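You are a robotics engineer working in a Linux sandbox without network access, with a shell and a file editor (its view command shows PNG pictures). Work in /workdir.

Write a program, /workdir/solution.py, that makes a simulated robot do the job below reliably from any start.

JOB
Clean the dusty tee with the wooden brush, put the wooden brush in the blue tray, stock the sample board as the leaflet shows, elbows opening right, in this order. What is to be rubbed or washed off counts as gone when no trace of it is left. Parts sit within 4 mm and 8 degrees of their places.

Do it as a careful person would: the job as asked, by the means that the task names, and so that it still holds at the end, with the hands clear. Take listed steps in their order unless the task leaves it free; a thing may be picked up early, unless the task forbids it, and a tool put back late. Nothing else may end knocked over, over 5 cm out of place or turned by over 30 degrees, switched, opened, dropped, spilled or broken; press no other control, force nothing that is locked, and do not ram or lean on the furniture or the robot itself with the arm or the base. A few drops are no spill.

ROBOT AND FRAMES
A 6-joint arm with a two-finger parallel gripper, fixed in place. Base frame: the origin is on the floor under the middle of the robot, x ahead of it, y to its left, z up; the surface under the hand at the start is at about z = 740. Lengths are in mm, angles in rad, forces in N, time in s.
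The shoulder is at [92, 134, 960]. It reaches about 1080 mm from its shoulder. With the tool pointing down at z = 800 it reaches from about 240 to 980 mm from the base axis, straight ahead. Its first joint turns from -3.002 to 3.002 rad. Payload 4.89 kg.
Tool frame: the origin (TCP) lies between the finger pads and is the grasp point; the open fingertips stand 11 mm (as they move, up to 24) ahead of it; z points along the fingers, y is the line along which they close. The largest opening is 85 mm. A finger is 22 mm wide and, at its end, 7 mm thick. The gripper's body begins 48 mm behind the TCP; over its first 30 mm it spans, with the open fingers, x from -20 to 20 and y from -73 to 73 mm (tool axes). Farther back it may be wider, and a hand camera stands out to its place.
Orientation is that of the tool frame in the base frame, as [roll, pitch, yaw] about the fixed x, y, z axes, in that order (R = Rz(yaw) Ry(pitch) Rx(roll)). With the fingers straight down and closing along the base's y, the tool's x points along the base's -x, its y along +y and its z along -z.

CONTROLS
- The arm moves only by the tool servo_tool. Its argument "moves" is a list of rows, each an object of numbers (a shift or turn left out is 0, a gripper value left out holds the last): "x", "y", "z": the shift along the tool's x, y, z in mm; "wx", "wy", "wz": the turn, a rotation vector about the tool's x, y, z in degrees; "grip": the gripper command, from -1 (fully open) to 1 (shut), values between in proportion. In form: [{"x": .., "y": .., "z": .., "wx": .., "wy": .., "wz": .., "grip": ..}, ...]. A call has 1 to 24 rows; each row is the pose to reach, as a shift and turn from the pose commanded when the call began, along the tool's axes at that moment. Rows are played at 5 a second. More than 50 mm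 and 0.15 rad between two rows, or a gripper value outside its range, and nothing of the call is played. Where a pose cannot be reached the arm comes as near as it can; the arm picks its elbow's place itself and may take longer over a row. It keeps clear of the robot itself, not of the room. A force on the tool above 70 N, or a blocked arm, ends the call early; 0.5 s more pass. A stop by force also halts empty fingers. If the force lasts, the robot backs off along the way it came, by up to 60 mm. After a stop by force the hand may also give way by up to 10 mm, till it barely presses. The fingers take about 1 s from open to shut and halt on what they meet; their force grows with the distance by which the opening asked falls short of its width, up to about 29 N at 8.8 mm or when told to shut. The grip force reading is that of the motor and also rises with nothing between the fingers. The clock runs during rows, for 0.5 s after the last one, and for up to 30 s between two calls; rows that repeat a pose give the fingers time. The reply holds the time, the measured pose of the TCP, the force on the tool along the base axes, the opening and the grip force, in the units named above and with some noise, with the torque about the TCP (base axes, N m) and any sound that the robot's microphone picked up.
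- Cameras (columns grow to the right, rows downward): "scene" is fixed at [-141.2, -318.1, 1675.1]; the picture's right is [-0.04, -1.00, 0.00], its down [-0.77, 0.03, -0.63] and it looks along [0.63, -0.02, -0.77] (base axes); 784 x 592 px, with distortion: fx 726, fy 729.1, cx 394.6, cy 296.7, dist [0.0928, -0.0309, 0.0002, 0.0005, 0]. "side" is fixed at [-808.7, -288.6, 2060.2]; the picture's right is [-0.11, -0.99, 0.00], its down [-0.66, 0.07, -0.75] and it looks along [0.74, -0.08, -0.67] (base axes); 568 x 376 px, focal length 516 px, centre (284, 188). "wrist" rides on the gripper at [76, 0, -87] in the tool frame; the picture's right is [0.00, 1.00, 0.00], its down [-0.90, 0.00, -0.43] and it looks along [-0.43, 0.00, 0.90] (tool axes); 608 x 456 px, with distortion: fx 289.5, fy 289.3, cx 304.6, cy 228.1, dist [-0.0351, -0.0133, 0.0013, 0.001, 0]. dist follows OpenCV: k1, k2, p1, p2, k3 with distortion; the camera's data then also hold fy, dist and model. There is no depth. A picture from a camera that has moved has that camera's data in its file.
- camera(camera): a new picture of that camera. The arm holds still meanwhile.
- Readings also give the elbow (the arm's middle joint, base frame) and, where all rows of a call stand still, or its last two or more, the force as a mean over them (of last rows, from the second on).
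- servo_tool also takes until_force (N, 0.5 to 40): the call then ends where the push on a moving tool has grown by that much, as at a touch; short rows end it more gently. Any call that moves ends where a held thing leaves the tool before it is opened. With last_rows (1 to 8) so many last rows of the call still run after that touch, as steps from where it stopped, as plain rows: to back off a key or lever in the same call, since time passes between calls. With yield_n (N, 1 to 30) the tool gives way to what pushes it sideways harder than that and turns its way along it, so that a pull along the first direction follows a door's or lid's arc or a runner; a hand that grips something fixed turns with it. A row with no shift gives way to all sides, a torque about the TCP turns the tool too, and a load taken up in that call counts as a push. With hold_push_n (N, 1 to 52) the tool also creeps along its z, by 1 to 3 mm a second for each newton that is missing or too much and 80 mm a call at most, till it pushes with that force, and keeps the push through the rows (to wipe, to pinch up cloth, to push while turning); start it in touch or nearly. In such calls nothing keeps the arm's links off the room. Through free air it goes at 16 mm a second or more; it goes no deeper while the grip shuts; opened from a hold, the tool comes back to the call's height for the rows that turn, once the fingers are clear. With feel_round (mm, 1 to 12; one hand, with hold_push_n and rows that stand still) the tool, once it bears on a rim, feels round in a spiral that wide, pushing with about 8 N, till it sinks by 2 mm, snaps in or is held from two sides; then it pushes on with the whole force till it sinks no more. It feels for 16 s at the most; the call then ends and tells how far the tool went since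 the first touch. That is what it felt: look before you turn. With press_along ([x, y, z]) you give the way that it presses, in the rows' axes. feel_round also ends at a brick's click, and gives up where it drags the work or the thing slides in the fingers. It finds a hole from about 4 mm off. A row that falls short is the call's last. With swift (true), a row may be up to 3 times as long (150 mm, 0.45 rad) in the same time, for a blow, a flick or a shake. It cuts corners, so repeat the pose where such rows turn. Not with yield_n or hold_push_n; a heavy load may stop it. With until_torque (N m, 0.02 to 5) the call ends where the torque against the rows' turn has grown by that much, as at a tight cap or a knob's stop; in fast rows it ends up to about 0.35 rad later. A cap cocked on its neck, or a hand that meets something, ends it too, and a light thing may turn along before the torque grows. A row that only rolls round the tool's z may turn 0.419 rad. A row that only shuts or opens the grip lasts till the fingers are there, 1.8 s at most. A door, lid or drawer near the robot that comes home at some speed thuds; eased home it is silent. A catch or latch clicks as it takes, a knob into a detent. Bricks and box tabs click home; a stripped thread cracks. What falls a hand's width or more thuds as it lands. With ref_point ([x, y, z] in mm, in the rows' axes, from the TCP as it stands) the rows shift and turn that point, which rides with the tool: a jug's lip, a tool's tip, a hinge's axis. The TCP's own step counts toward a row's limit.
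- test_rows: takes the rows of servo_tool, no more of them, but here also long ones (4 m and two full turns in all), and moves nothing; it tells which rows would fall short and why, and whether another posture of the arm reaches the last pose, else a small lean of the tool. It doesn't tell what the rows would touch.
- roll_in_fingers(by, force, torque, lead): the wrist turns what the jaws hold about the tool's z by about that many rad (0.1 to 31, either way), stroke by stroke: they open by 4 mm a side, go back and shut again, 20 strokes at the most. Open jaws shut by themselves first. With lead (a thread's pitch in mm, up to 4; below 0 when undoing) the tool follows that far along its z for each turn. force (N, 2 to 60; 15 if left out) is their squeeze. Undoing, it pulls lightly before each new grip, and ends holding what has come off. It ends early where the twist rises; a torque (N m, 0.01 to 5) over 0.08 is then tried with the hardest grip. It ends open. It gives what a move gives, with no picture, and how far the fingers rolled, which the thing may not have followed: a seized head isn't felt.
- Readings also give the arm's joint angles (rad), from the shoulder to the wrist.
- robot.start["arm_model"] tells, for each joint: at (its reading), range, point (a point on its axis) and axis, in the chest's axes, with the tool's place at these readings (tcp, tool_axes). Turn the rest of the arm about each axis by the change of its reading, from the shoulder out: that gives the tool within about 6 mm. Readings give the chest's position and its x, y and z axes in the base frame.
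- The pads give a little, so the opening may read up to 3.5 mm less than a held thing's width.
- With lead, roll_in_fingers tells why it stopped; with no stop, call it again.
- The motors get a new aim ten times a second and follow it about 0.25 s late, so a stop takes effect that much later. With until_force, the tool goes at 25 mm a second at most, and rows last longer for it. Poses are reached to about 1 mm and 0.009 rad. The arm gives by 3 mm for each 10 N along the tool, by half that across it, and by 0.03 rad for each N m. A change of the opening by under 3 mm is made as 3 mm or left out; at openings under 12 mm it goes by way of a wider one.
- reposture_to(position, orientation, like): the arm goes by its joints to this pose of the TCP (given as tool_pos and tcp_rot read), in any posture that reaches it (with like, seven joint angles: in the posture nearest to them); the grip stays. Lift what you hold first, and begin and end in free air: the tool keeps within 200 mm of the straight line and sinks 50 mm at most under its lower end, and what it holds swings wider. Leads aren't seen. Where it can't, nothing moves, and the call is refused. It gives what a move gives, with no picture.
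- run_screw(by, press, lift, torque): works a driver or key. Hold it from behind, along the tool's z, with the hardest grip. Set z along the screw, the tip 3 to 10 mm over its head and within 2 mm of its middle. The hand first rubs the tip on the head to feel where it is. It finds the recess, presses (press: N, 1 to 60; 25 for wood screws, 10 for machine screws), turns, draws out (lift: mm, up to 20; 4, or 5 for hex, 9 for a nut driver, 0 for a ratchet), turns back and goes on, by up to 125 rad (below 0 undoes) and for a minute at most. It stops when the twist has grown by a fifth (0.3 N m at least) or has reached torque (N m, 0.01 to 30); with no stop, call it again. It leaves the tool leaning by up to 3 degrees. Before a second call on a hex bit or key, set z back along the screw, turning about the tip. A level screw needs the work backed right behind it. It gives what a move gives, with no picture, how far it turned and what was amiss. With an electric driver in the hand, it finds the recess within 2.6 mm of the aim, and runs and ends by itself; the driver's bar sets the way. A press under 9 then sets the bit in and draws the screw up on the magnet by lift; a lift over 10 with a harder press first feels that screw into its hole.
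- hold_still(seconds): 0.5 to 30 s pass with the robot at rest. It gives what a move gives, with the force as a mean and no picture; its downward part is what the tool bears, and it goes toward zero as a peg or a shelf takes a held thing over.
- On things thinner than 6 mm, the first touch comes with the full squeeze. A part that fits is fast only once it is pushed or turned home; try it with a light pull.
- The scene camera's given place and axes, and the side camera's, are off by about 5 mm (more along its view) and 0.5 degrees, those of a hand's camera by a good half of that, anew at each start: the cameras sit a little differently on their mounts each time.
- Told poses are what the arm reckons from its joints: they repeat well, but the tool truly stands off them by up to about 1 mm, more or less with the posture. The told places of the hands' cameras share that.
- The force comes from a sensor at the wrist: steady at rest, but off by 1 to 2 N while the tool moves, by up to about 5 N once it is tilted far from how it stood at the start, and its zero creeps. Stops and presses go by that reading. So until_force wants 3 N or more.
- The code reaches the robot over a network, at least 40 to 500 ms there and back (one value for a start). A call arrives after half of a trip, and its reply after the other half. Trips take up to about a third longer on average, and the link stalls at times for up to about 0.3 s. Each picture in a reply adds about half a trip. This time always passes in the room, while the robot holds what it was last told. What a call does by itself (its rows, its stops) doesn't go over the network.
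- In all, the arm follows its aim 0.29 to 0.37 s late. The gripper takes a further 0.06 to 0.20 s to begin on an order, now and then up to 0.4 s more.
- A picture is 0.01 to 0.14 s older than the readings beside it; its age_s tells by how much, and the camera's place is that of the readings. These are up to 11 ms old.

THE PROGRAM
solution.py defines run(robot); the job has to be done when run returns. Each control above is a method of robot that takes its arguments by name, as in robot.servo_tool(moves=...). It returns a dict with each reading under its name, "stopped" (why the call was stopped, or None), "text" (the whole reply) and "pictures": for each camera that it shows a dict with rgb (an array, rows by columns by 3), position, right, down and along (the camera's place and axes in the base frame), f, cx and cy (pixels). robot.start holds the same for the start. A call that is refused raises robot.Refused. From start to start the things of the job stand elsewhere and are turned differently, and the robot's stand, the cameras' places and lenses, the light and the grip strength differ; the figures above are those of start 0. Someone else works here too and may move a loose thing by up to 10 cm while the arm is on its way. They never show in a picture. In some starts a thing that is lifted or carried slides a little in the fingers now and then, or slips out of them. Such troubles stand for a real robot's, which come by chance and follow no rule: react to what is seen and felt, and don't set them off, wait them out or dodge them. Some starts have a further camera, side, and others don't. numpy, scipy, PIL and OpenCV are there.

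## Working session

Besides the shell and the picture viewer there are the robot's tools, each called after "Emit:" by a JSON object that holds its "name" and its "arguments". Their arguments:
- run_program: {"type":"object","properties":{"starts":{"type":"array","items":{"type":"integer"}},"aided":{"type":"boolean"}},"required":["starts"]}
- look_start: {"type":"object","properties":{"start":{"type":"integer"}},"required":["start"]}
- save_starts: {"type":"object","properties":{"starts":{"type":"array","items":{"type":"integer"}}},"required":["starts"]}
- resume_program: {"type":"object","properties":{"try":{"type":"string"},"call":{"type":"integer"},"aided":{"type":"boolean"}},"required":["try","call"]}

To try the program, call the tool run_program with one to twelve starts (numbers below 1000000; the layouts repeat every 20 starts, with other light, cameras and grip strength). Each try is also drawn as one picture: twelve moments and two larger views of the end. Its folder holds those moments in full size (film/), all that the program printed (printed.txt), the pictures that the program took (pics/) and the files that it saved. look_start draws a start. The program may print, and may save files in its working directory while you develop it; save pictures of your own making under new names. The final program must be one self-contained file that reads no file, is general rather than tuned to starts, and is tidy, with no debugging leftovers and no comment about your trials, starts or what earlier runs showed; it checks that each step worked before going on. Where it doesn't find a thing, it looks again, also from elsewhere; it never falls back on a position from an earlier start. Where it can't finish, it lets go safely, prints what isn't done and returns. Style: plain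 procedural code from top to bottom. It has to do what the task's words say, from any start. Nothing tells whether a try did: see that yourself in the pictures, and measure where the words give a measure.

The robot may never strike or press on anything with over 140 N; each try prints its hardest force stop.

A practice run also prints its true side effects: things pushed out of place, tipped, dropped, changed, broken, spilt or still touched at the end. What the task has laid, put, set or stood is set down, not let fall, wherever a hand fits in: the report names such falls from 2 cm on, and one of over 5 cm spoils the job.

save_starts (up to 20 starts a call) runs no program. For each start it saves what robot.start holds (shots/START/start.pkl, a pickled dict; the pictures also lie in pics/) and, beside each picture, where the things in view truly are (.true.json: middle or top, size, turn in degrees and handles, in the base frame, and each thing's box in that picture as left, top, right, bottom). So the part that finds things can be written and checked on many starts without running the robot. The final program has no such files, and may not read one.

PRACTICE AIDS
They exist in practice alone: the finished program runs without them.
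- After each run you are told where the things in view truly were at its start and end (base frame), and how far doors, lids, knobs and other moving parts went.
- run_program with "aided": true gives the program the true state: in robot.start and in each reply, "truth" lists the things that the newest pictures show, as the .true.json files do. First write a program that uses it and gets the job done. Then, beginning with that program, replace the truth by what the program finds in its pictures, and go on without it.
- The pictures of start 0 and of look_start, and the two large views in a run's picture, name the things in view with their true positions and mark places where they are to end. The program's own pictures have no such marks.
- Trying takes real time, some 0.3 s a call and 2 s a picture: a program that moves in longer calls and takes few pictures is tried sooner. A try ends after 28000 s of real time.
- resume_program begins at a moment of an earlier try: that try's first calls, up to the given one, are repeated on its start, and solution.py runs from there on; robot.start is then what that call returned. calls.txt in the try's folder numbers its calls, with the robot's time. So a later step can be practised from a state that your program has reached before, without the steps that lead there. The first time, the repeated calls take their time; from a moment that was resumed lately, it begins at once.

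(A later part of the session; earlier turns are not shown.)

```bash
cd /workdir && cat src/d_clear.py src/f_handle.py
```

```text
# ---------------------------------------------------------------- keeping clear

@lru_cache(None)
def hand_points(width):
    points = []
    for index, box in enumerate(hand_boxes(width)):
        low, high = box.min(0), box.max(0)
        counts = np.ceil((high - low) / (8 if index < 4 else 16)).astype(int) + 1
        grid = block(*map(np.linspace, low, high, counts))
        points.append(grid[((grid == low) | (grid == high)).any(1)])
    return np.vstack(points)


def points_of(name, frame):
    return apply(frame, np.vstack(sum(SHAPES[name].values(), [])))


def peg_foot(name):
    return apply(world["board"], np.r_[PARTS[name][3], 0][None])[0]


def beside_board(points):
    return (np.abs(apply(inv(world["board"]), points)[:, :2]) - BOARD_HALF).max(1)


def floor_gap(points):
    """How far points stay from the table and the board."""
    off_board = np.maximum(beside_board(points), points[:, 2] - TABLE - BOARD_THICKNESS)
    return min(points[:, 2].min() - TABLE, off_board.min())


def gap(points, skip=None, covered=None):
    """How far points stay from the pegs and the things, but for the load, one more thing and a covered peg."""
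    gaps, skip = [], ("board", skip, hand["load"] and hand["load"]["name"])
    for name, (_, radius, _, _) in PARTS.items():
        foot = peg_foot(name)
        if covered is None or norm((covered - foot)[:2]) > 5:
            beside = norm((points - foot)[:, :2], axis=1) - 0.8 * radius
            gaps.append(np.maximum(beside, points[:, 2] - foot[2] - PEG_HEIGHT).min())
    for name, frame in world.items():
        if name not in skip and norm(points[0] - frame[:3, 3]) < (600 if name == "leaflet" else 330):
            local = apply(inv(frame), points)[:, None]
            gaps.append(np.maximum(SOLIDS[name][:, 0] - local, local - SOLIDS[name][:, 1]).max(-1).min())
    return min(gaps)


def clearance(tool, width, skip=None, covered=None):
    """How far the hand and wrist stay from things; minus infinity if the pose is not to be had."""
    points = apply(tool, hand_points(round(width)))
    if not reachable(tool) or floor_gap(points) < 0.5:
        return -np.inf
    centre, across, fifth = wrist_axes(tool[:3, 3], tool[:3, 2])
    joints = centre + np.array([0 * fifth, fifth * hand["knee"], fifth * hand["knee"] - across * hand["offset"]])
    return min(gap(points, skip, covered), min(gap(joints, skip), floor_gap(joints)) - 70)


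def room_for(tool):
    """How far the hand and its load would stay from things."""
    room, load = clearance(tool, hand["width"]), hand["load"]
    if load:
        points = points_of(load["name"], tool @ inv(load["grasp"]))
        room = min(room, gap(points), floor_gap(points))
    return room


def raised(tool, height, pull):
    """The pose at this height or above, and pulled in toward the robot if it is far out."""
    inward = -outward(tool[:3, 3]) * np.clip(norm(tool[:2, 3]) - 600, 0, pull)
    return shifted(tool, UP * max(0, height - tool[2, 3]) + inward)


def travel(goal):
    """Goes up, over and down to a pose, on the lowest way that is free for the hand and its load."""
    start = hand["pose"]
    for height in (860, 900, 950, 1010, 1080):
        for pull in (0, 80):
            up, down = raised(start, height, pull), raised(goal, height, pull)
            rise, over, sink = straight(start, up), swing(up, down), straight(down, goal)
            legs = (over, 20), (rise, min(15, room_for(start)) - 4), (sink, min(15, room_for(goal)) - 4)
            if all(room_for(tool) >= room for poses, room in legs for tool in poses):
                if not play(rise + over + sink):
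                    raise Trouble("the arm was stopped on its way")
                return
    raise Trouble("no free way for the arm")


# ---------------------------------------------------------------- picking up and putting down

SLACK = 13.0    # how much wider than a thing the jaws open
RUN_UP = 55.0   # how far behind a grasp the hand sets out
LIFT = 35.0     # how far a thing goes straight up and down
ANY_HEADING = range(0, 360, 15)


def both_ways(cost, tip, along, side, width):
    """A grasp with the fingertips at a point, once with the camera on either side."""
    return [(cost, pose(tip - along * fingertip(width), along, way * side), width) for way in (1, -1)]


def brush_grasps():
    """Grasps of the ferrule and of the handle: across the edges, or across the faces of a brush that is on edge."""
    found = []
    for cost, x, wide, thick in ((0, 37, 40, 12), (1.5, -35, 17.5, 9.5), (3, -55, 19.5, 9.5), (7, -22, 15, 9)):
        across_edges = [(0, skew, wide) for skew in ((0, -15, 15, -30, 30) if x < 0 else (0, -10, 10))]
        across_faces = [(roll, skew, thick) for roll in (90, -90) for skew in (0, -15, 15)]
        for roll, skew, width in across_edges + across_faces:
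            for pitch, depth in product((0, -20, 20, -35, 35), (4, 5, 7, 11, 15) if x < 0 else (4, 5, 7, 11)):
                turn = Rotation.from_euler("yx", [pitch, roll + skew], degrees=True)
                tip = X * x + turn.apply(-UP) * (depth - 6 * abs(np.sin(np.radians(pitch))))
                shallow = max(0, 13 - depth - 4 * (x > 0)) ** 2 / 14
                found += both_ways(cost + (skew / 12) ** 2 + shallow, tip, turn.apply(-UP), turn.apply(X), width)
    return found


@lru_cache(None)
def grasps(name):
    """The ways to hold a thing: a cost, the tool's pose in the thing's frame and the width between the pads."""
    if name == "brush":
        return brush_grasps()
    found = []
    kind, radius, arm, _ = PARTS[name]
    for leg in LEGS[kind]:  # across a leg, leaning along it and clear of the leg next to it
        for normal in (Y, -Y):
            for lean in np.radians((-45, -35, -20, 0, 20, 30, 35, 40, 45)):
                sin, cos = np.sin(lean), np.cos(lean)
                depth = 2 if lean > 0.5 else min(8, radius - 2.5 - 11 * abs(sin))
                out = (radius + 13 + depth * sin) / cos if lean > 0 else radius + 2 + 11 * cos
                tip = leg * (4 * sin if kind == "coupler" else out) - normal * depth
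                found += both_ways(1, tip, leg * sin - normal * cos, leg * cos + normal * sin, 2 * radius)
    middle = (X - UP) * 0.3 * radius * (kind == "elbow")
    for turn in np.radians(np.arange(0, 360, 22.5)):  # on the flat sides
        along = X * np.sin(turn) - UP * np.cos(turn)
        found += both_ways(0, middle + along * 10, along, np.cross(Y, along), 2 * radius)
    for along in (Y, -Y) if kind == "coupler" else ():  # end to end
        found += both_ways(10, along * 9, along, X, 2 * arm)
    return found


def awkwardness(name, tool, width, frame):
    """The cost of what lies close by, where the hand takes or leaves a thing at this frame."""
    room = np.inf
    for place, opening in ((tool, width), (tool, width + SLACK), (backed(tool, 25), width + SLACK),
                           (backed(tool, RUN_UP), OPEN), (shifted(tool, UP * LIFT), width)):
        room = min(room, clearance(place, opening, name, frame[:3, 3]))
        if room < -7:
            return np.inf
    return max(0, 7 - room) ** 2 / 2


def tips_of(tool, width):
    return tool[:3, 3] + tool[:3, 2] * fingertip(width)


def tilt_cost(tool):
    return (angle(tool[:3, 2], -UP) / 25) ** 2


def plan_put(name, grasp, width, goals, limit=np.inf):
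    """The best of the goals for a thing in this grasp: the cost, the goal and the tool's pose."""
    options, best = [], None
    for goal in goals:
        tool = goal @ grasp
        if reachable(tool):
            rise = max(0, 1.5 - floor_gap(apply(tool, hand_points(round(width)))))
            if rise < 8:
                options.append((tilt_cost(tool) + rise / 2 + abs(roll_of(tool)) / 3, goal, shifted(tool, UP * rise)))
    for cost, goal, tool in sorted(options, key=lambda option: option[0]):
        if cost < limit:
            cost += awkwardness(name, tool, width, goal)
            if cost < limit:
                limit, best = cost, (cost, goal, tool)
    return best


def plan(name, frame, goals, failed=(), limit=45):
    """The best grasp and its width for bringing a thing from a frame to one of the goals, or None."""
    options, best = [], None
    for cost, grasp, width in grasps(name):
        tool = frame @ grasp
        if reachable(tool):
            cost += 8 * sum(norm(tips_of(tool, width) - spot) < 12 for spot in failed)
            options.append((cost + tilt_cost(tool) + abs(roll_of(tool)) / 3, grasp, width))
    for cost, grasp, width in sorted(options, key=lambda option: option[0]):
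        if cost < limit:
            cost += awkwardness(name, frame @ grasp, width, frame)
            put = cost < limit and plan_put(name, grasp, width, goals, limit - cost)
            if put:
                limit, best = cost + put[0], (grasp, width)
    return best


def pick(name, grasp, width):
    tool = where(name) @ grasp
    travel(backed(tool, RUN_UP))
    frame, share, _ = fit(name, world[name], [snapshot()], LEVEL)
    distance, turn = apart(frame, world[name])
    if share < 0.3 or distance > 10 or turn > 15:
        raise Trouble(f"the {name} has moved")
    jaws(width + SLACK)
    feel(tool, 3, 5)
    reached = inv(world[name]) @ hand["pose"]
    if min(max(apart(reached, other)) for other in [grasp] + [entry[1] for entry in grasps(name)]) > 3:
        raise Trouble(f"the fingers met something beside the {name}")
    if not width - 6 < jaws(0) < width + 4:
        raise Trouble(f"the {name} is not properly in the jaws")
    hand["load"] = {"name": name, "grasp": inv(world[name]) @ hand["pose"], "width": hand["width"]}
    hand["taken from"] = world[name]
    unsettled.add(name)


def held():
    return hand["load"]["name"], hand["load"]["grasp"], hand["load"]["width"]


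def back_off():
    """Opens the jaws a little and draws the hand back, as far as the arm can."""
    hand["load"] = None
    jaws(hand["width"] + SLACK + 2)
    if hand["pose"][2, 3] < TABLE + 130:
        with suppress(Trouble):
            move(backed(hand["pose"], RUN_UP), step=15)


def release():
    name, grasp, _ = held()
    world[name] = hand["pose"] @ inv(grasp)
    unsettled.discard(name)
    back_off()


def slide_on(tool):
    """Lowers a part over a peg, feeling for the peg if the socket's rim lands on it. Returns the way that is left."""
    if feel(shifted(tool, -UP * 2), 1.5, 5) > 12:
        down = (-UP @ hand["pose"][:3, :3]).tolist()
        note(hand["robot"].servo_tool(moves=[{}] * 3, hold_push_n=8, feel_round=6, press_along=down))
    return hand["pose"][2, 3] - tool[2, 3]


def turn_on_peg(tool):
    """Turns the held part about the peg that it stands on, and presses it home."""
    inside = inv(hand["load"]["grasp"])[:3, 3]
    pivot = apply(hand["pose"], inside[None])[0]
    steps = [shifted(step, pivot - apply(step, inside[None])[0]) for step in swing(hand["pose"], tool)]
    if not play(steps, until_force=15):
        raise Trouble("the part does not turn on its peg")
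    feel(shifted(hand["pose"], -UP * 5), 1, 3)


def allow_for_droop(sag):
    """Corrects the grasp of a brush whose long end hangs this much lower than was thought."""
    grasp = hand["load"]["grasp"]
    pivot = X * tips_of(grasp, hand["width"])[0]
    hand["load"]["grasp"] = shifted(motion(0 * UP, Y * np.sign(pivot[0]) * sag / 125) @ shifted(grasp, -pivot), pivot)


def put(goals):
    """Brings the held thing to the handiest of some goals and lets go of it."""
    for attempt in range(3):
        name, grasp, width = held()
        best = plan_put(name, grasp, width, goals)
        if not best:
            raise Trouble(f"no way to put the {name} down")
        _, goal, tool = best
        there = apart(hand["pose"] @ inv(grasp), goal)[0] < 4
        if there and on_peg(name, goal) and max(tilt_cost(tool), tilt_cost(hand["pose"])) < 0.05:
            turn_on_peg(tool)
            return release()
        lift()
        travel(shifted(tool, UP * LIFT))
        left = slide_on(tool) if on_peg(name, goal) else feel(shifted(tool, -UP * 2), 2, 3)
        if left < 12:
            return release()
        if name != "brush" or attempt == 2:
            raise Trouble(f"something is in the way of the {name}")
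        allow_for_droop(left - 2)


def lift():
    height = max(0, min(LIFT, TABLE + 140 - hand["pose"][2, 3]))
    move(shifted(hand["pose"], UP * height), step=12)


def free_spots(name):
    """Poses for laying a thing aside: the brush beside the pegs, a part where the known table has the most room."""
    if name == "brush":
        lanes = product((-60, 0, 60), (10, -64), (X, -X))
        spots = [world["board"] @ pose([x, y, 6], UP, way) for x, y, way in lanes]
        return [spot for spot in spots if gap(points_of(name, spot), name) > 1]
    corners = cv2.convexHull(hand["table"][:, :2].astype(np.float32))
    low, high = corners.min(0)[0], corners.max(0)[0]
    spots = [spot for spot in block(np.arange(low[0], high[0], 15), np.arange(low[1], high[1], 15), [TABLE + 10])
             if cv2.pointPolygonTest(corners, tuple(spot[:2]), False) >= 0 and norm(spot[:2]) < 830]
    spot = max(spots, key=lambda spot: min(gap(spot[None], name), beside_board(spot[None])[0])) * [1, 1, 0]
    flips = np.eye(4), motion(0 * UP, UP * np.pi)
    return [shifted(spun(RESTING[name], yaw), spot) @ flip for yaw in range(0, 360, 30) for flip in flips]


def loosely(name, spots):
    """The spots, and for the brush also the rolled poses over them from which it tips flat when let go."""
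    rolls = (0, 30, -30, 60, -60) if name == "brush" else [0]
    return [spot @ motion(UP * abs(roll) / 4, X * np.radians(roll)) for spot, roll in product(spots, rolls)]


def let_go():
    """After trouble: puts what is held back where it came from, or else on the table, and backs away."""
    load = hand["load"]
    if load and jaws(0) > 4:
        load["width"] = hand["width"]
        for goals in ([hand["taken from"]], loosely(load["name"], free_spots(load["name"]))):
            with suppress(Trouble):
                if jaws(0) > 4:
                    return put(goals)
        with suppress(Trouble):
            if jaws(0) > 4:
                feel(shifted(hand["pose"], UP * (TABLE - hand["pose"][2, 3])), 3, 4)
    back_off()


def among(name, goals, distance, degrees):
    return any(off < distance and turn < degrees for off, turn in (apart(world[name], goal) for goal in goals))


def next_move(name, goals, halfway, failed):
    """A grasp and the poses to bring a thing to: the goals if one grasp will do, else halfway poses or free spots."""
    stops = [] if among(name, halfway, 4, 12) else halfway
    for targets, limit in ((goals, 25), (stops, 45), (goals, 55)):
        way = plan(name, world[name], targets, failed, limit)
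        if way:
            return way, targets
    targets = loosely(name, [spot for spot in free_spots(name) if plan(name, spot, halfway or goals, limit=25)])
    way = plan(name, world[name], targets, failed, 130)
    if not way:
        raise Trouble(f"no way to take hold of the {name}")
    return way, targets


def bring(name, goals, arrived, halfway=()):
    """Moves a thing until it has arrived, and returns whether it had to. goals() gives the poses that will do."""
    failed, trouble = [], None
    for attempt in range(12):
        locate(name)
        if arrived() and name not in unsettled:
            return attempt > 0
        (grasp, width), targets = next_move(name, goals(), halfway, failed)
        spot = tips_of(world[name] @ grasp, width)
        try:
            pick(name, grasp, width)
            put(targets)
        except Trouble as error:
            trouble = error
            failed.append(spot)
            let_go()
    raise Trouble(f"the {name} does not get to its place ({trouble})")


def standing(name, peg, leg, headings):
    """A part's poses on a peg with this leg down, in each of its two like ways, at these headings from the board's."""
    frame, twins = on_leg(name, peg_foot(peg), leg), (np.eye(4), TWINS[PARTS[name][0]])
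    return [spun(frame, turn) @ twin for turn in headings for twin in twins]


def stand(name, peg, leg, headings, tolerance):
    goals = standing(name, peg, leg, headings)
    return bring(name, lambda: goals, lambda: among(name, goals, 1, tolerance), standing(name, peg, leg, ANY_HEADING))
```

```bash
cd /workdir && cat src/e_find.py src/g_clean.py src/h_run.py
```

```text
# ---------------------------------------------------------------- finding things

SPINS = (0, 30, -30, 60, -60, 90, -90, 135, -135, 180)
LOOSE = ("tray", "brush", "large tee", "large elbow", "dusty tee", "small elbow", "coupler")


def snapshot():
    if hand["load"]:
        world[hand["load"]["name"]] = hand["pose"] @ inv(hand["load"]["grasp"])
    return take_in(hand["robot"].camera(camera="wrist")["pictures"]["wrist"], True)


def look(target, offset, side=None):
    """Takes a picture of a point from about this far off, with the camera on that side of the hand."""
    if hand["width"] < OPEN - 3:
        jaws(OPEN)
    out = outward(target)
    for nearer in range(0, 400, 20):
        for higher in (0, 40, 80):
            eye = target + offset - out * nearer + UP * higher
            tool = pose(eye, target - eye, -out if side is None else side) @ motion(0 * UP, Y * np.radians(10))
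            tool = shifted(tool, -tool[:3, :3] @ hand["eye"])
            if clearance(tool, OPEN) > 25:
                with suppress(Trouble):
                    travel(tool)
                    return snapshot()
    raise Trouble("no place to look from")


def look_closely(name):
    centre = world[name][:3, 3]
    out, above = outward(centre), UP * (190 if name in PARTS else 270)
    return [look(centre, above + offset) for offset in (np.cross(UP, out) * 85, -out * 90, np.cross(out, UP) * 85)]


def look_around(spread=1.0):
    """Pictures of the table on both sides of the board and in front of it."""
    places = np.array([[-330, -20, 0], [-330, -190, 0], [-100, -200, 0], [120, -200, 0], [330, -170, 0], [330, -20, 0]])
    return [look(place, UP * 380) for place in apply(world["board"], places * spread)]


def on_leg(name, foot, leg):
    """A part standing at a point with this leg down, and its other legs along the board."""
    return pose(foot + UP * PARTS[name][2], UP, world["board"][:3, 0]) @ inv(pose(0 * UP, -leg, X if leg[2] else -UP))


def upright(frame, axis):
    """The frame tipped so that this axis of it points straight up or down."""
    now = frame[:3, :3] @ axis
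    turn = np.cross(now, UP * np.sign(now[2]))
    tipped = motion(0 * UP, unit(turn + 1e-12) * np.arcsin(min(norm(turn), 1))) @ frame
    tipped[:3, 3] = frame[:3, 3]
    return tipped


def peg_under(name, frame):
    """The foot of the peg that a part stands on, or None."""
    kind, _, arm, _ = PARTS[name]
    tilt = min(angle(frame[:3, :3] @ leg, -UP) for leg in LEGS[kind])
    for foot in map(peg_foot, PARTS):
        off = frame[:3, 3] - foot - UP * arm
        if norm(off[:2]) < 4.5 and abs(off[2]) < 3.2 and tilt < 12:
            return foot
    return None


def on_peg(name, frame):
    return name in PARTS and peg_under(name, frame) is not None


def seated(name, frame):
    """The pose of a part that stands near this pose, fully down on its peg."""
    standing = upright(frame, np.eye(3)[np.abs(frame[2, :3]).argmax()])
    standing[:3, 3] = peg_under(name, frame) + UP * PARTS[name][2]
    return standing


def simplest(name, frame):
    """Of the frames in which a thing looks the same, the one that its grasps are listed for."""
    origin, z, x = frame[:3, 3], frame[:3, 2], frame[:3, 0]
    if name == "brush":
        return pose(origin, z * z[2], x)
    return pose(origin, z, np.cross(z, UP)) if name == "coupler" and abs(z[2]) < 0.7 else frame


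def settle(name, frame, views):
    """Fits a thing once more, exactly on the peg or the level that it seems to rest on."""
    if on_peg(name, frame):
        return fit(name, seated(name, frame), views, PIVOT)[0]
    lying = upright(frame, RESTING[name][2, :3])
    for support in (0, BOARD_THICKNESS, BOARD_THICKNESS + PEG_HEIGHT):
        lying[2, 3] = RESTING[name][2, 3] + support
        distance, tilt = apart(lying, frame)
        borne = support > BOARD_THICKNESS or abs(floor_gap(points_of(name, lying))) < 0.5
        if borne and distance < 4 and tilt < 13 and (name != "brush" or abs(frame[2, 0]) < 0.06):
            return fit(name, lying, views, LEVEL)[0]
    return shifted(frame, UP * np.clip(-floor_gap(points_of(name, frame)), 0, 2))


def recognise(name, guesses, views):
    """Fits a thing's outline from each guess, and notes the thing where it matches best, if that is well enough."""
    fits, least = [], 0.7 if name in PARTS and len(views) <= 3 else 0.6
    for guess in guesses:
        frame, share, count = fit(name, guess, views, LEVEL if name in ("tray", "leaflet") else FREE)
        resting = name == "leaflet" or -6 < floor_gap(points_of(name, frame)) < 30
        if share > least and count > 120 and resting:
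            fits.append((share * count / (count + 100), frame))
            if share > 0.8 and count > 200:
                break
    if fits:
        world[name] = settle(name, simplest(name, max(fits, key=lambda entry: entry[0])[1]), views)
    return bool(fits)


def confirm_on_peg(name, views):
    """Notes how a part has turned, if the views show it still seated on its peg."""
    before, fits = seated(name, world[name]), []
    for spin in SPINS:
        frame, share, count = fit(name, spun(before, spin), views, PIVOT)
        if share > (0.55 if len(views) == 1 else 0.68) and count > 25 + 10 * len(views[1:3]):
            fits.append((share - abs(spin) / 2000, frame))
            if share > 0.85:
                break
    if fits:
        frame = max(fits, key=lambda entry: entry[0])[1]
        world[name] = min(frame, frame @ TWINS[PARTS[name][0]], key=lambda twin: apart(twin, before)[1])
    return bool(fits)


def confirm(name, views):
    if name not in world:
        return False
    guesses = [spun(world[name], spin) for spin in (SPINS if name in PARTS else [0])]
    return on_peg(name, world[name]) and confirm_on_peg(name, views) or recognise(name, guesses, views)


def find_on_pegs(name, views):
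    """Looks for a part on those pegs whose white tops are hidden by nothing that is known."""
    taken = [peg_under(other, world[other]) for other in PARTS if other in world and on_peg(other, world[other])]
    for foot in map(peg_foot, PARTS):
        tops = [(view, project(view, foot[None] + UP * PEG_HEIGHT)) for view in views]
        white = [sample(mask(view, "light"), top, 0) for view, top in tops if sample(view["clear"], top, 0)]
        if 2 * np.sum(white) < len(white) and all(norm(foot - other) > 5 for other in taken):
            for leg in LEGS[PARTS[name][0]][:2]:
                world[name] = on_leg(name, foot, leg)
                if confirm_on_peg(name, views):
                    return True
                del world[name]
    return False


def find(name, views):
    """Looks for a thing everywhere: on the pegs, lying, or standing on a socket."""
    if name in PARTS and find_on_pegs(name, views):
        return
    stances = [shifted(RESTING[name], UP * 16 * (name == "brush"))]
    if name in PARTS:
        stances += [on_leg(name, UP * (TABLE + BOARD_THICKNESS / 2), leg) for leg in LEGS[PARTS[name][0]][:2]]
    area = world["board"][:3, 3], 480 if name in PARTS else 700, 5 if name == "tray" else 3
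    recognise(name, (guess for stance in stances for guess in search(name, stance, views, *area)), views)


def take_stock(views, names):
    """Brings these things up to date, and forgets those that the views do not show."""
    missing = [name for name in names if not confirm(name, views)]
    for name in missing:
        world.pop(name, None)
    for name in missing:
        find(name, views)


def has_gone(name, views):
    frame, share, count = fit(name, world[name], views, LEVEL)
    return count > 100 and (share < 0.4 or apart(frame, world[name])[0] > 12)


def locate(name):
    """Measures a thing from close by. If it or a neighbour is not where it was, the table is searched again."""
    for attempt, spread in enumerate((1.0, 0.6, 1.35, None)):
        views = look_closely(name) if name in world else []
        others = [other for other in LOOSE if other != name and not (other in world and on_peg(other, world[other]))]
        if confirm(name, views):
            near = [other for other in others if other in world and apart(world[other], world[name])[0] < 160]
            if attempt or not any(has_gone(other, views) for other in near):
                return
        if spread:
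            take_stock(views + look_around(spread), others + [name])
    raise Trouble(f"the {name} is not to be found")


def where(name):
    """A thing's pose; it is looked for first if it was lost from sight."""
    if name not in world:
        locate(name)
    return world[name]


def find_board(views):
    """Finds the board in the given views, or else by a sweep of the arm. Returns a closer view of it."""
    for sweep in range(3):
        for guess in search("board", RESTING["board"], views, 400 * X, 1000, 6)[:2]:
            world["board"] = guess
            views = [look(guess[:3, 3], UP * 400)]
            for better in search("board", RESTING["board"], views, guess[:3, 3], 300, 4)[:2]:
                world["board"], share, count = fit("board", better, views, LEVEL)
                if share > 0.6 and count > 400:
                    return views
        views = [look(level(bearing) * (550 + 150 * sweep) + UP * TABLE, UP * 450) for bearing in range(-90, 91, 30)]
    raise Trouble("the board is not to be found")


def measure_board(views):
    """Fits the board together with how the hand camera really sits, and takes its labels and pegs for white."""
    world["board"] = fit("board", world["board"], views, LEVEL, calibrate=True)[0]
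    colours = np.vstack([view["rgb"][silhouette(SHAPES["board"]["not green"], world["board"], view) & view["clear"] > 0]
                         for view in views])
    colours = colours[(colours.max(1) > 110) & (colours.max(1) < 245)]
    hand["white"] = np.median(colours / colours[:, 1:2], 0) * np.percentile(colours[:, 1], 70)
    for view in views:
        view["masks"].clear()


def find_leaflet(views):
    board = world["board"]
    for spread in (0.6, 1.35, None):
        guesses = search("leaflet", RESTING["leaflet"], views, board[:3, 3] + board[:3, 1] * 170, 260, 3)
        facing = [guess if guess[:3, 1] @ board[:3, 1] > 0 else spun(guess, 180) for guess in guesses]
        if recognise("leaflet", facing, views):
            return
        if spread:
            views = views + look_around(spread)
    raise Trouble("the leaflet is not to be found")


def survey(start):
    """Finds the board, the leaflet and the loose things."""
    views = find_board([take_in(picture, name == "wrist") for name, picture in start["pictures"].items()])
    views += look_around()
    measure_board(views)
    find_leaflet(views)
    right, back, _, centre = world["board"][:3].T
    for offset, side in ((-back * 30, -back), (right * 110 - back * 40, right), (-right * 110 - back * 40, -right),
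                         (-back * 130, -back)):
        views.append(look(centre, UP * 230 + offset, side))
    measure_board(views)
    take_stock(views, LOOSE)
    hand["table"] = np.array([frame[:3, 3] for frame in world.values()])


# ---------------------------------------------------------------- brushing

TEE, HOLDER = "dusty tee", "small elbow"    # the tee is brushed on the peg of the part that is stocked last
BRUSH_TIP = 99.0
FERRULE_WIDTH = 40.0
FERRULE_GRASP = pose(X * 24.6 + UP * 8.3, X - UP, X + UP)


def parking_cost(place):
    """How badly the brush lies here for being taken by the ferrule and for keeping out of the tee's way."""
    points = points_of("brush", place)
    if gap(points + UP * 8, "brush") < 3:
        return np.inf
    aloof = norm((points - peg_foot(HOLDER))[:, :2], axis=1).min()
    return awkwardness("brush", place @ FERRULE_GRASP, FERRULE_WIDTH, place) + (max(0, 130 - aloof) / 15) ** 2


def parking_places():
    """The best poses of the brush across two free pegs."""
    feet = [peg_foot(name) for name in PARTS if name != HOLDER]
    places = [pose(head - unit(head - tail) * 37 + UP * (PEG_HEIGHT + 6), UP, head - tail)
              for head in feet for tail in feet if 80 < norm(head - tail) < 120]
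    places = [place for place in places if parking_cost(place) < 30]
    places.sort(key=lambda place: parking_cost(place) + abs(roll_of(place @ FERRULE_GRASP)))
    return places[:2]


def parked():
    frame = world["brush"]
    lies_level = abs(frame[2, 3] - TABLE - BOARD_THICKNESS - PEG_HEIGHT - 6) < 1 and angle(frame[:3, 2], UP) < 1
    return lies_level and parking_cost(frame) < 45


def brushing(tip, toward, lean):
    """The tool's pose with the brush's tip at a point, and the brush leaning down from a level direction."""
    cos, sin = np.cos(np.radians(lean)), np.sin(np.radians(lean))
    along = toward * cos - UP * sin
    return pose(tip - along * BRUSH_TIP, UP * cos + toward * sin, along) @ FERRULE_GRASP


def in_socket(tee, leg, depth, drop, lean, aside=0):
    """The brush's tip so deep in a socket, so far below its axis and so far aside."""
    axis = tee[:3, :3] @ leg
    return brushing(tee[:3, 3] + axis * (PARTS[TEE][2] - depth) - UP * drop + np.cross(UP, axis) * aside, -axis, lean)


def on_side(tee, side, height, off, aside=0):
    """The brush hanging down one flat side of the tee, its tip so high above and so far off the middle."""
    away = tee[:3, :3] @ side
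    return brushing(tee[:3, 3] + UP * height + away * off + tee[:3, 0] * aside, -away, 75)


def lookout(way):
    """A pose from which the camera sees a socket or a side of the tee, past the brush."""
    tee = world[TEE]
    out = tee[:3, :3] @ way
    for elevation, turn in product((45, 55, 65, 75), (0, 20, -20, 40, -40)):
        sight = -level(heading(out) + turn) * np.cos(np.radians(elevation)) - UP * np.sin(np.radians(elevation))
        tool = pose(tee[:3, 3] + out * (10 if way[1] else PARTS[TEE][2]) - sight * 205, sight, UP)
        tool = tool @ motion(0 * UP, Y * np.radians(2.5))
        tool = shifted(tool, -tool[:3, :3] @ hand["eye"])
        if min(room_for(shifted(tool, UP * rise)) for rise in (0, 60)) > 15:
            return tool
    raise Trouble("no place to look at the tee from")


def brushing_room(tee, ways):
    tools = []
    for way in ways:
        tools += ([on_side(tee, way, 30, 45), on_side(tee, way, -25, 5)] if way[1] else
                  [in_socket(tee, way, -25, -10, 40), in_socket(tee, way, 26, 15, 30)])
    return min(clearance(tool, FERRULE_WIDTH, "brush") - 40 * (abs(roll_of(tool)) > 2.7) for tool in tools)


def shade_of(way, view):
    """How light a side or the wall of a socket is, against the board. Dust makes it lighter."""
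    _, radius, arm, _ = PARTS[TEE]
    if way[1]:
        points = [leg * out + way * radius for leg in LEGS["tee"] for out in range(16, 36)]
    else:
        below = -UP @ world[TEE][:3, :3]
        points = [way * out + Rotation.from_rotvec(way * turn).apply(below) * 0.79 * radius
                  for out in arm - np.arange(2, 10) for turn in np.linspace(-0.9, 0.9, 20)]
    shade = np.median(sample(view["rgb"][..., 0], project(view, apply(world[TEE], np.array(points)))))
    return shade / np.median(view["rgb"][..., 1][mask(view, "green") > 0])


def brush_marks(view):
    """Where along the held brush's nominal axis the picture shows the ferrule's middle and the bristles' tips."""
    along = np.arange(15, 125, 0.25)
    strip = project(view, apply(world["brush"], block(along, range(-8, 9, 2), [6]))).reshape(len(along), -1, 2)
    red, _, blue = [sample(view["rgb"][..., k], strip).mean(1) / hand["white"][k] for k in range(3)]
    colourless = along[(blue > 0.78 * red) & (along < 75)]
    if not 60 < len(colourless) < 140:
        raise Trouble("the brush is not held by its ferrule")
    return np.median(colourless), 80 + sample(mask(view, "yellow"), strip[along > 80], 0).mean(1).sum() / 4


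def inspect(spot):
    """Takes a picture from a lookout, and checks that the tee stands and the brush sits as they should."""
    travel(spot)
    view = snapshot()
    if not confirm_on_peg(TEE, [view]) or apart(world[TEE], hand["stood"])[1] > 25:
        raise Trouble("the tee has moved on its peg")
    ferrule, tips = brush_marks(view)
    if abs(ferrule - hand["load"].setdefault("ferrule", ferrule)) > 2.5 or tips - ferrule > 65.5:
        raise Trouble("the brush has slid or drooped in the fingers")
    return view


def brush_socket(leg, attempt):
    """Eases the bristles into a socket, bears them on its wall and works them to and fro."""
    aside, entry = (4.5, -4.5, 3, -3)[attempt % 4], (0, 3, -3)[attempt // 2 % 3]
    tool = lambda depth, drop, lean=30: in_socket(world[TEE], leg, depth, drop, lean, aside)
    travel(tool(-25, -10, 40))
    move(tool(-8, entry, 40), step=20)
    strokes = 0
    if feel(tool(12, entry, 40), 1.6, 3) < 4:
        move(tool(12, 15), step=4)
        deepest = 24 - feel(tool(26, 15), 1.6, 3)
        while strokes < 8 and deepest > 17:
            if play([tool(depth, 15) for depth in (deepest - 16, deepest) * 2], until_force=6):
                strokes += 2
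            else:
                deepest -= 1.5
        move(tool(8, 1), step=15)
    move(tool(-14, 1), tool(-25, -10), step=15)
    if strokes < 8:
        raise Trouble("the bristles do not get into a socket")


def brush_side(side, attempt):
    """Strokes one flat side of the tee up and down. The bristles keep it facing the way it was stood."""
    tool = lambda height, off, aside=0: on_side(hand["stood"], side, height, off, aside)
    travel(tool(30, 45))
    move(tool(-25, 30), step=20)
    move(tool(-25, 5.5), step=5)
    if not play([tool(height, 5.5, (0, 7, -7)[attempt % 3]) for height in (-12.5, 0, -12.5, -25) * 6]):
        raise Trouble("the brush caught on the tee")
    move(tool(-25, 30), tool(30, 45), step=20)


def dust_off(job):
    """Brushes a socket or a side for a set number of rounds, and twice as long unless it has turned darker."""
    way = job["way"]
    brush, enough = (brush_side, 4) if way[1] else (brush_socket, 3)
    spot = lookout(way)
    while True:
        shade = shade_of(way, inspect(spot))
        if job["rounds"] >= (enough if shade < 0.88 * job.setdefault("dusty", shade) else 2 * enough):
            return
        job["tries"] += 1
        brush(way, job["tries"] - 1)
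        job["rounds"] += 1


def brush_tee(down, ways):
    """Stands the tee on this leg, brushes the sockets and sides that face these ways and lays the brush back.

    After any trouble the brush is taken anew. A tee that has been moved may have swapped ends, and is begun again.
    """
    rooms = {turn: min(brushing_room(standing(TEE, HOLDER, down, [turn + off])[0], ways) for off in (-8, 8))
             for turn in ANY_HEADING}
    jobs = None
    for _ in range(20):
        bring("brush", parking_places, parked)
        stand(TEE, HOLDER, down, [turn for turn in rooms if rooms[turn] >= min(15, max(rooms.values()))], 8)
        if jobs is None or apart(world[TEE], hand["stood"])[1] > 25:
            jobs = [{"way": way, "rounds": 0, "tries": 0} for way in ways]
        hand["stood"] = world[TEE]
        try:
            pick("brush", FERRULE_GRASP, FERRULE_WIDTH)
            lift()
            while jobs:
                dust_off(jobs[0])
                jobs.pop(0)
            return put([hand["taken from"]])
        except Trouble as error:
            trouble = error
            let_go()
            if not jobs:
                return
    raise trouble


def clean_tee():
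    brush_tee(X, [-UP])
    brush_tee(-UP, [Y, -Y, X, -X])


# ---------------------------------------------------------------- the job

def tray_places():
    return [spun(where("tray") @ pose([along, 0, 12]), turn) for along in (0, -12, 12) for turn in (0, 180)]


def in_tray():
    points = points_of("brush", inv(where("tray")) @ where("brush"))
    return (np.abs(points[:, :2]).max(0) < [130, 50]).all() and world["brush"][2, 3] < TABLE + 15


def stow_brush():
    locate("tray")
    return bring("brush", tray_places, in_tray)


def make_room():
    """Turns the tee side-on to the peg behind it, out of the hand's way."""
    behind = np.subtract(PARTS["large elbow"][3], PARTS[HOLDER][3])
    stand(TEE, HOLDER, -UP, [heading(behind) - 90], 6)


def stock(name, tolerance):
    """Stands a part on its own peg. Returns whether it had to be moved."""
    return stand(name, name, -UP, *((ANY_HEADING, 12) if name == "coupler" else ([0], tolerance)))


def stock_board():
    make_room()
    for name in PARTS:
        stock(name, 3.5)


def check_all():
    """Looks everything over, and puts right what has been disturbed, until nothing is left to do."""
    for _ in range(4):
        if not any([stow_brush()] + [stock(name, 5.5) for name in PARTS]):
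            return
    raise Trouble("things do not stay in their places")


def run(robot):
    hand.update({"robot": robot, "load": None, "white": np.full(3, 200.0), "camera error": np.eye(4)})
    note(robot.start)
    measure_arm(robot.start)
    hand["eye"] = apply(inv(hand["pose"]), np.array([robot.start["pictures"]["wrist"]["position"]]))[0]
    to_do = [("cleaning the tee", clean_tee), ("putting the brush in the tray", stow_brush),
             ("stocking the board", stock_board), ("the last check", check_all)]
    try:
        survey(robot.start)
        while to_do:
            to_do[0][1]()
            to_do.pop(0)
        print("Done: the tee is brushed, the brush is in the tray and the board is stocked.")
    except Exception as error:
        print(f"Not done: {', '.join(step for step, _ in to_do)} ({error}).")
        with suppress(Trouble, robot.Refused):
            let_go()
    with suppress(Trouble, robot.Refused):
        move(shifted(hand["pose"], UP * max(0, TABLE + 250 - hand["pose"][2, 3])))
```

```bash
cd /workdir && cat src/c_vision.py; cat tail.py; echo ------; cat tail_fault.py; echo -----; cat mkres.py exp20.py; echo ----; cat ed.py; cat t18.py
```

```text
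# ---------------------------------------------------------------- pictures

NEUTRAL = ("grey", "plain", "not green", None)

# How strongly a fit is kept from shifting along x, y, z and from turning about them.
FREE = (0.02,) * 6
LEVEL = (0.02, 0.02, 1e6, 1e6, 1e6, 0.02)
PIVOT = (1e6, 1e6, 1e6, 1e6, 1e6, 0.02)


def take_in(picture, on_hand):
    lens = np.array([[picture["f"], 0, picture["cx"]], [0, picture.get("fy", picture["f"]), picture["cy"]], [0, 0, 1]])
    rgb = cv2.undistort(picture["rgb"].astype(np.float32), lens, np.array(picture.get("dist", [0.0] * 5)))
    view = {"lens": lens, "rgb": cv2.GaussianBlur(rgb, (0, 0), 0.7), "on hand": on_hand, "masks": {},
            "frame": pose(picture["position"], picture["along"], np.array(picture["right"]))}
    view["clear"] = np.zeros(rgb.shape[:2], np.uint8)
    view["clear"][3:-3, 3:-3] = 1
    for box in hand_boxes(hand["width"])[:9] if on_hand else []:
        grown = box + 2 * np.sign(box - box.mean(0))
        paint(view["clear"], project(view, apply(hand["pose"], grown)), 0)
    return view


def camera_of(view):
    return view["frame"] @ hand["camera error"] if view["on hand"] else view["frame"]


def project(view, points):
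    camera = camera_of(view)
    rays = (points - camera[:3, 3]) @ camera[:3, :3] @ view["lens"].T
    return rays[..., :2] / np.maximum(rays[..., 2:], 5)


def sample(image, pixels, order=1):
    return map_coordinates(image, [pixels[..., 1], pixels[..., 0]], order=order)


def paint(canvas, pixels, value):
    cv2.fillConvexPoly(canvas, cv2.convexHull(np.round(pixels * 8).astype(np.int32)), value, shift=3)


def mask(view, colour):
    if colour.startswith("not "):
        return 1 - mask(view, colour[4:])
    if colour not in view["masks"]:
        rgb = view["rgb"] / hand["white"] * 200 + 5
        red, blue = np.log(rgb[..., 0] / rgb[..., 1]), np.log(rgb[..., 2] / rgb[..., 1])
        cool = (red - blue < 0.17) & (blue < 0.3)
        found = {"green": np.maximum(red, blue) < -0.15, "blue": blue - red > 0.6, "light": rgb[..., 1] > 125,
                 "plain": cool & (red + blue > -0.2),
                 "grey": cool & (red + blue > np.where(rgb[..., 1] > 125, -0.2, -0.5)),
                 "yellow": (blue < -0.2) & (red > -0.06) & (red < -0.36 * blue)}[colour]
        view["masks"][colour] = cv2.morphologyEx(found.astype(np.uint8), cv2.MORPH_OPEN, np.ones((3, 3)))
    return view["masks"][colour]


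def distance_map(view, colour):
    """How far each pixel lies outside the patches of a colour; inside them it is negative."""
    inside = mask(view, colour)
    away = [cv2.distanceTransform(m, cv2.DIST_L2, cv2.DIST_MASK_PRECISE) for m in (1 - inside, inside)]
    return cv2.GaussianBlur(np.clip(away[0] - away[1] + inside - 0.5, -40, 40), (0, 0), 0.8)


def silhouette(pieces, frame, view):
    canvas = np.zeros_like(view["clear"])
    for piece in pieces:
        paint(canvas, project(view, apply(frame, piece)), 1)
    return canvas


def usable(view, name, colour):
    """The pixels that neither the hand nor a like-coloured other thing takes up."""
    taken = np.zeros_like(view["clear"])
    for other, frame in world.items():
        for shade, pieces in SHAPES[other].items():
            if other != name and (shade == colour or colour in NEUTRAL and shade in NEUTRAL):
                taken |= silhouette(pieces, frame, view) & (mask(view, "light") if shade == "not green" else 1)
    return view["clear"] & (1 - cv2.dilate(taken, np.ones((5, 5))))


def outline(pieces, frame, view, allowed, lowest=0):
    """The points of some pieces that lie on their joint outline in a view, within the allowed pixels."""
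    points = []
    for piece in pieces:
        order = cv2.convexHull(project(view, apply(frame, piece)).astype(np.float32), returnPoints=False).ravel()
        corners = piece[np.r_[order, order[0]]]
        way = np.r_[0, np.cumsum(norm(np.diff(corners, axis=0), axis=1))]
        points.append(np.stack([np.interp(np.arange(1, way[-1], 2.5), way, c) for c in corners.T], -1))
    points = np.vstack(points)
    rim = allowed & (1 - cv2.erode(silhouette(pieces, frame, view), np.ones((3, 3))))
    placed = apply(frame, points)
    return points[(sample(rim, project(view, placed), 0) > 0) & (placed[:, 2] > lowest)]


def fit(name, frame, views, stiffness=FREE, calibrate=False):
    """Fits a thing's outline to the views, and with calibrate the hand camera's place too.

    Returns the pose, the share of the outline that matches and how much outline was in view.
    A part that pivots on a peg mirrors the green board, so its foot is left out and its edge may be less exact.
    """
    lowest, tolerance = (TABLE + BOARD_THICKNESS + 24, 2.5) if stiffness == PIVOT else (0, 1.5)
    layers = [(view, pieces, usable(view, name, colour), distance_map(view, colour), index)
              for index, (colour, pieces) in enumerate(SHAPES[name].items()) if colour for view in views]
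    stiffness = np.r_[stiffness, [3.0] * 3, [3.0] * 6 * calibrate]
    state, error = np.zeros(len(stiffness)), hand["camera error"]

    def placed(state):
        if calibrate:
            hand["camera error"] = error @ motion(state[9:12], state[12:] / 400)
        return shifted(motion(state[:3], state[3:6] / 50) @ shifted(frame, -frame[:3, 3]), frame[:3, 3])

    def misfit(state):
        now = placed(state)
        return np.concatenate([sample(distance, project(view, apply(now, points))) - state[6 + index]
                               for (view, _, _, distance, index), points in zip(layers, marks)])

    for scale in (6, 6, 5, 4, 3, 2, 2, 1.5, 1, 1, 0.7, 0.7):
        marks = [outline(pieces, placed(state), view, allowed, lowest) for view, pieces, allowed, *_ in layers]
        errors = misfit(state)
        slopes = np.stack([misfit(state + 0.1 * step) - errors for step in np.eye(len(state))], 1) * 10
        weighted = slopes / (1 + (errors / scale) ** 2)[:, None]
        hold = stiffness * scale ** 2
        hold[6:9] *= scale ** 3
        state -= np.linalg.solve(weighted.T @ slopes + np.diag(hold), weighted.T @ errors + hold * state)
    errors = misfit(state)
    return placed(state), (np.abs(errors) < tolerance).sum() / max(len(errors), 1), len(errors)


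def search(name, stance, views, centre, half, cell):
    """Slides and turns a thing's footprint over a level square. Returns the poses that match best."""
    steps = np.arange(-half, half, cell)
    height = stance[2, 3] + 10 * (name == "tray")
    grid = np.stack(np.meshgrid(steps + centre[0], steps + centre[1], [height]), -1)[:, :, 0]
    layers = []
    for colour, pieces in SHAPES[name].items():
        if colour:
            votes, count = np.zeros((2, *grid.shape[:2]))
            for view in views:
                pixels = project(view, grid).astype(np.float32)
                weight = cv2.remap(usable(view, name, colour), pixels, None, cv2.INTER_NEAREST)
                weight = weight * unit(view["frame"][:3, 3] - grid)[..., 2] ** 6
                votes += weight * cv2.remap(mask(view, colour).astype(np.float32), pixels, None, cv2.INTER_LINEAR)
                count += weight
            low = [piece for piece in pieces if piece[:, 2].max() < 60]
            layers.append(((votes / np.maximum(count, 0.04)).astype(np.float32), low))
    size = max(norm(piece, axis=1).max() for _, pieces in layers for piece in pieces)
    middle = int(size / cell) + 5
    turns = [spun(stance, yaw) for yaw in np.arange(0, 360, min(12, 180 * cell / size))]
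    best, best_turn = np.full(grid.shape[:2], -np.inf), np.zeros(grid.shape[:2], int)
    for index, turned in enumerate(turns):
        scores = 0
        for votes, pieces in layers:
            inside = np.zeros((2 * middle + 1,) * 2, np.uint8)
            for piece in pieces:
                paint(inside, apply(turned, piece)[:, :2] / cell + middle, 1)
            around = cv2.dilate(inside, np.ones((7, 7))) - inside
            weights = (inside / inside.sum() - around / around.sum()) * np.sqrt(inside.sum())
            scores = scores + cv2.filter2D(votes, -1, weights, borderType=cv2.BORDER_CONSTANT)
        best_turn[scores > best], best = index, np.maximum(best, scores)
    found = []
    for _ in range(6):
        peak = np.unravel_index(best.argmax(), best.shape)
        found.append(shifted(turns[best_turn[peak]], grid[peak] * [1, 1, 0]))
        best[norm(grid - grid[peak], axis=-1) < 35] = -np.inf
    return found


# ---- dev tail
import traceback as _tb, time as _time, pickle as _pk
_L = open("log.txt", "w")
_T = {"t": 0, "calls": 0, "pics": 0, "F": None}
def _say(*a):
    _L.write(f"[{_T['t']:.0f} c{_T['calls']} p{_T['pics']}] " + " ".join(str(x) for x in a) + "\n"); _L.flush()
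def _f(F):
    k = 0 if abs(F[2,0]) < .7 else 2
    return f"{F[:3,3].round(1).tolist()} {'xyz'[k]}{heading(F[:3,k]):.1f} up{F[2,:3].round(2).tolist()}"
_STATES, _SNAPS = {}, []
def _state():
    import copy
    return copy.deepcopy((dict(world), {k: v for k, v in hand.items() if k != "robot"}))
_note = note
def note(reply):
    _T["t"] = reply.get("t", 0); _T["F"] = reply.get("ft_force")
    if reply.get("stopped"): _say("  stopped:", reply["stopped"].replace("the force on the tool changed by as much as was asked; the commanded pose now lies on the row's line, as far along as the tool got", "touch"), np.round(reply["ft_force"], 1).tolist(), "w", reply["grip_width"])
    return _note(reply)
class _Proxy:
    def __init__(s, r): s._r = r; s.start = r.start; s.Refused = r.Refused
    def __getattr__(s, k):
        fn = getattr(s._r, k)
        def call(**kw):
            _STATES[_T["calls"]] = _state()
            _T["calls"] += 1; _T["pics"] += k == "camera"
            r = fn(**kw)
            if k == "camera":
                import sys
                fr, tags = sys._getframe(1), []
                while fr: tags.append(fr.f_code.co_name); fr = fr.f_back
                _SNAPS.append({"state": _state(), "tags": [t for t in tags if t != "w"], "truth": r.get("truth"), "call": _T["calls"], "t": r.get("t"), "way": _T.get("way")})
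            return r
        return call
def _wrap(name, before=None, after=None):
    fn = globals()[name]
    def w(*a, **k):
        if before: _say(name, before(*a, **k))
        try: r = fn(*a, **k)
        except Trouble as e:
            if not getattr(e, "said", 0): _say("TROUBLE in", name, e); e.said = 1; _T.get("quiet") or print("TROUBLE", round(_T["t"]), name, e)
            raise
        except Exception: _say(_tb.format_exc()); raise
        if after: _say(name, "->", after(r, *a, **k))
        return r
    globals()[name] = w
_wrap("survey", None, lambda r, s: "; ".join(f"{n} {_f(F)}" for n, F in world.items()))
_wrap("locate", None, lambda r, n, *a: f"{n} {_f(world[n])}")
_wrap("take_stock", lambda *a: "", lambda r, *a: list(world))
_wrap("pick", lambda n, g, w: f"{n} tilt {angle((world[n]@g)[:3,2],-UP):.0f} w {w}", lambda r, *a: f"w {hand['width']}")
_wrap("put", lambda *g: "", lambda r, *g: "")
_wrap("slide_on", None, lambda r, t: f"off {(hand['pose'][:3,3]-t[:3,3]).round(1)} w {hand['width']}")
_wrap("let_go", lambda: "")
_wrap("brush_socket", None, lambda r, *a: f"{r} {a} w {hand['width']}")
_wrap("brush_side", None, lambda r, *a: f"{r} {a} w {hand['width']}")
_wrap("feel", None, lambda r, g, s, f: f"left {r:.1f} F {np.round(_T['F'],1).tolist()}")
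_wrap("dust_off", lambda j: _T.update(way=j["way"]) or j); _wrap("inspect", None, lambda r, *a: _f(world[TEE])); _wrap("shade_of", None, lambda r, *a: f"{r:.3f}"); _wrap("brush_marks", None, lambda r, *a: f"{r[0]:.1f} {r[1]-r[0]:.1f}")
_wrap("travel"); _wrap("bring")
_run = run
def run(robot):
    t0 = _time.time()
    try: _run(_Proxy(robot))
    except Exception: print(_tb.format_exc()[-150:]); _say(_tb.format_exc())
    print("end t", round(_T["t"]), "calls", _T["calls"], "pics", _T["pics"], "real", round(_time.time() - t0))
    _pk.dump(dict(world), open("world.pkl", "wb")); _pk.dump(_STATES, open("states.pkl", "wb")); _pk.dump(_SNAPS, open("snaps.pkl", "wb"))
------


# ---- dev: practice faults (drops by opening the jaws, wrong beliefs about places), short brushing
import sys as _sys
_R = {"rng": None, "drops": 0, "shoves": 0}
_P = {"brush": 0.3, "part": 0.15, "shove": 0.1}
def _rng():
    if _R["rng"] is None: _R["rng"] = np.random.default_rng(int(hand["robot"].start["pictures"]["wrist"]["rgb"].sum()))
    return _R["rng"]
_play = play
def play(poses, **o):
    load = hand["load"]
    if load and _sys._getframe(1).f_code.co_name == "travel" and _R["drops"] < 8 and _rng().random() < _P["brush" if load["name"] == "brush" else "part"]:
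        k = int(_rng().integers(1, len(poses) + 1)); _play(poses[:k], **o); _R["drops"] += 1
        _say("FAULT drop", load["name"], _f(hand["pose"] @ inv(load["grasp"])))
        jaws(hand["width"] + 25); jaws(0); raise Trouble(f"the {load['name']} slipped")
    return _play(poses, **o)
def _shove(name):
    if name in world and not on_peg(name, world[name]) and world[name][2, 3] < 768 and _R["shoves"] < 3 and _rng().random() < _P["shove"]:
        d = level(_rng().uniform(0, 360)) * _rng().uniform(15, 100); _R["shoves"] += 1
        world[name] = shifted(spun(world[name], _rng().uniform(-25, 25)), d); _say("FAULT shove", name, d.round())
_locate, _pick = locate, pick
def locate(name): _shove(name); return _locate(name)
def pick(name, g, w): _shove(name); return _pick(name, g, w)
def dust_off(job): inspect(lookout(job["way"])); (brush_side if job["way"][1] else brush_socket)(job["way"], 0)
_wrap("next_move", None, lambda r, n, *a: f"{n} targets {len(r[1])}")
_T["quiet"] = 1
-----
import sys,pickle,base64,glob,zlib
# mkres.py run expfile : builds solution.py = src + state of that run + experiment
from dev import *
run_,exp=sys.argv[1:3]
s=int(run_.split('start')[1])
if glob.glob(f'runs/{run_}/states.pkl'):
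    S=pickle.load(open(f'runs/{run_}/states.pkl','rb')); w,h=S[int(sys.argv[3])]
else:
    W=pickle.load(open('v/worlds.pkl','rb'))[s]; st=start(s); note(st); measure_arm(st)
    hand.update({'camera error':W[1],'white':W[2],'load':None,'eye':np.array([76.,0,-87])}); h=dict(hand)
    w=dict(W[0]); w['board']=pickle.load(open(f'runs/{run_}/world.pkl','rb'))['board']; h['table']=np.array([f[:3,3] for f in w.values()])
blob=base64.b64encode(zlib.compress(pickle.dumps((w,h))))
tail=open('tail.py').read()
pre=f'''
import pickle as _p, base64 as _b, zlib as _z
def restore(robot):
    w,h=_p.loads(_z.decompress(_b.b64decode({blob!r}))); world.update(w); hand.update(h); hand["robot"]=robot; note(robot.start)
'''
open('solution.py','w').write(src+pre+open(exp).read()+tail)
def run(robot):
    restore(robot)
    bring("brush", parking_places, parked)
----
def sub(f,a,b):
    s=open(f).read(); assert s.count(a)==1,(f,a,s.count(a)); open(f,'w').write(s.replace(a,b))
def between(f,a,b,new):
    s=open(f).read(); i=s.index(a); j=s.index(b,i) if b else len(s); open(f,'w').write(s[:i]+new+s[j:])
A,B,C,D,E,F,G,H=['/workdir/src/'+n+'.py' for n in 'a_core b_shapes c_vision d_clear e_find f_handle g_clean h_run'.split()]
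from dev import *
import pickle
W=pickle.load(open('v/worlds.pkl','rb')); rng=np.random.default_rng(int(sys.argv[2])); name=sys.argv[1]; bad=0; n=0; via=0
def dense(name,F):
    P=sum(SHAPES[name].values(),[]); return apply(F,np.vstack([p[i]*(1-t)+p[(i+20)%len(p)]*t for p in P for i in range(0,len(p)//2) for t in np.linspace(0,1,9)]))
while n<int(sys.argv[3]):
    s=int(rng.integers(20)); st=start(s); hand.update(load=None); note(st); measure_arm(st); world.clear(); world.update(W[s][0]); hand['table']=np.array([f[:3,3] for f in world.values()])
    if name=='brush': world[TEE]=standing(TEE,HOLDER,X if rng.random()<.5 else -UP,[rng.uniform(0,360)])[0]
    else:
        del world['brush']
        for o in PARTS:
            if o==name: break
            world[o]=standing(o,o,-UP,[0])[0]
        if name.startswith('large') : world[TEE]=standing(TEE,HOLDER,-UP,[30])[0]
    xy=[rng.uniform(-200,200),rng.uniform(-130,100)]
    if name=='brush':
        flat=rng.random()<.5
        F=spun(world['board']@pose([*xy,60])@motion(0*UP,Y*np.radians(0 if flat else rng.uniform(-12,12)))@motion(0*UP,X*np.radians(0 if flat else rng.uniform(-90,90))),rng.uniform(0,360))
    else: F=spun(world['board']@pose([*xy,60],Y),rng.uniform(0,360))
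    while floor_gap(dense(name,F))>0.3 and gap(dense(name,F),name)>0: F=shifted(F,-UP*.5)
    if floor_gap(dense(name,F))>(3 if name=='brush' else .5): continue
    world[name]=shifted(F@motion(0*UP,X*np.radians(rng.normal(0,4)*(name=='brush'))),UP*rng.normal(0,.8)*(name=='brush')); n+=1; t=time.time()
    try:
        if name=='brush': way,tg=next_move(name,parking_places(),(),[]); via+=len(tg)>2
        else: way,tg=next_move(name,standing(name,name,-UP,[0]),standing(name,name,-UP,ANY_HEADING),[]); via+=tg[0][2,3]<765
    except Trouble as e: bad+=1; print(s,np.round(xy),(inv(world['board'])@F)[:3,0].round(2),F[2].round(2),'r',round(norm(F[:2,3])),flush=True)
print(name,'bad',bad,'via',via,'of',n)
```

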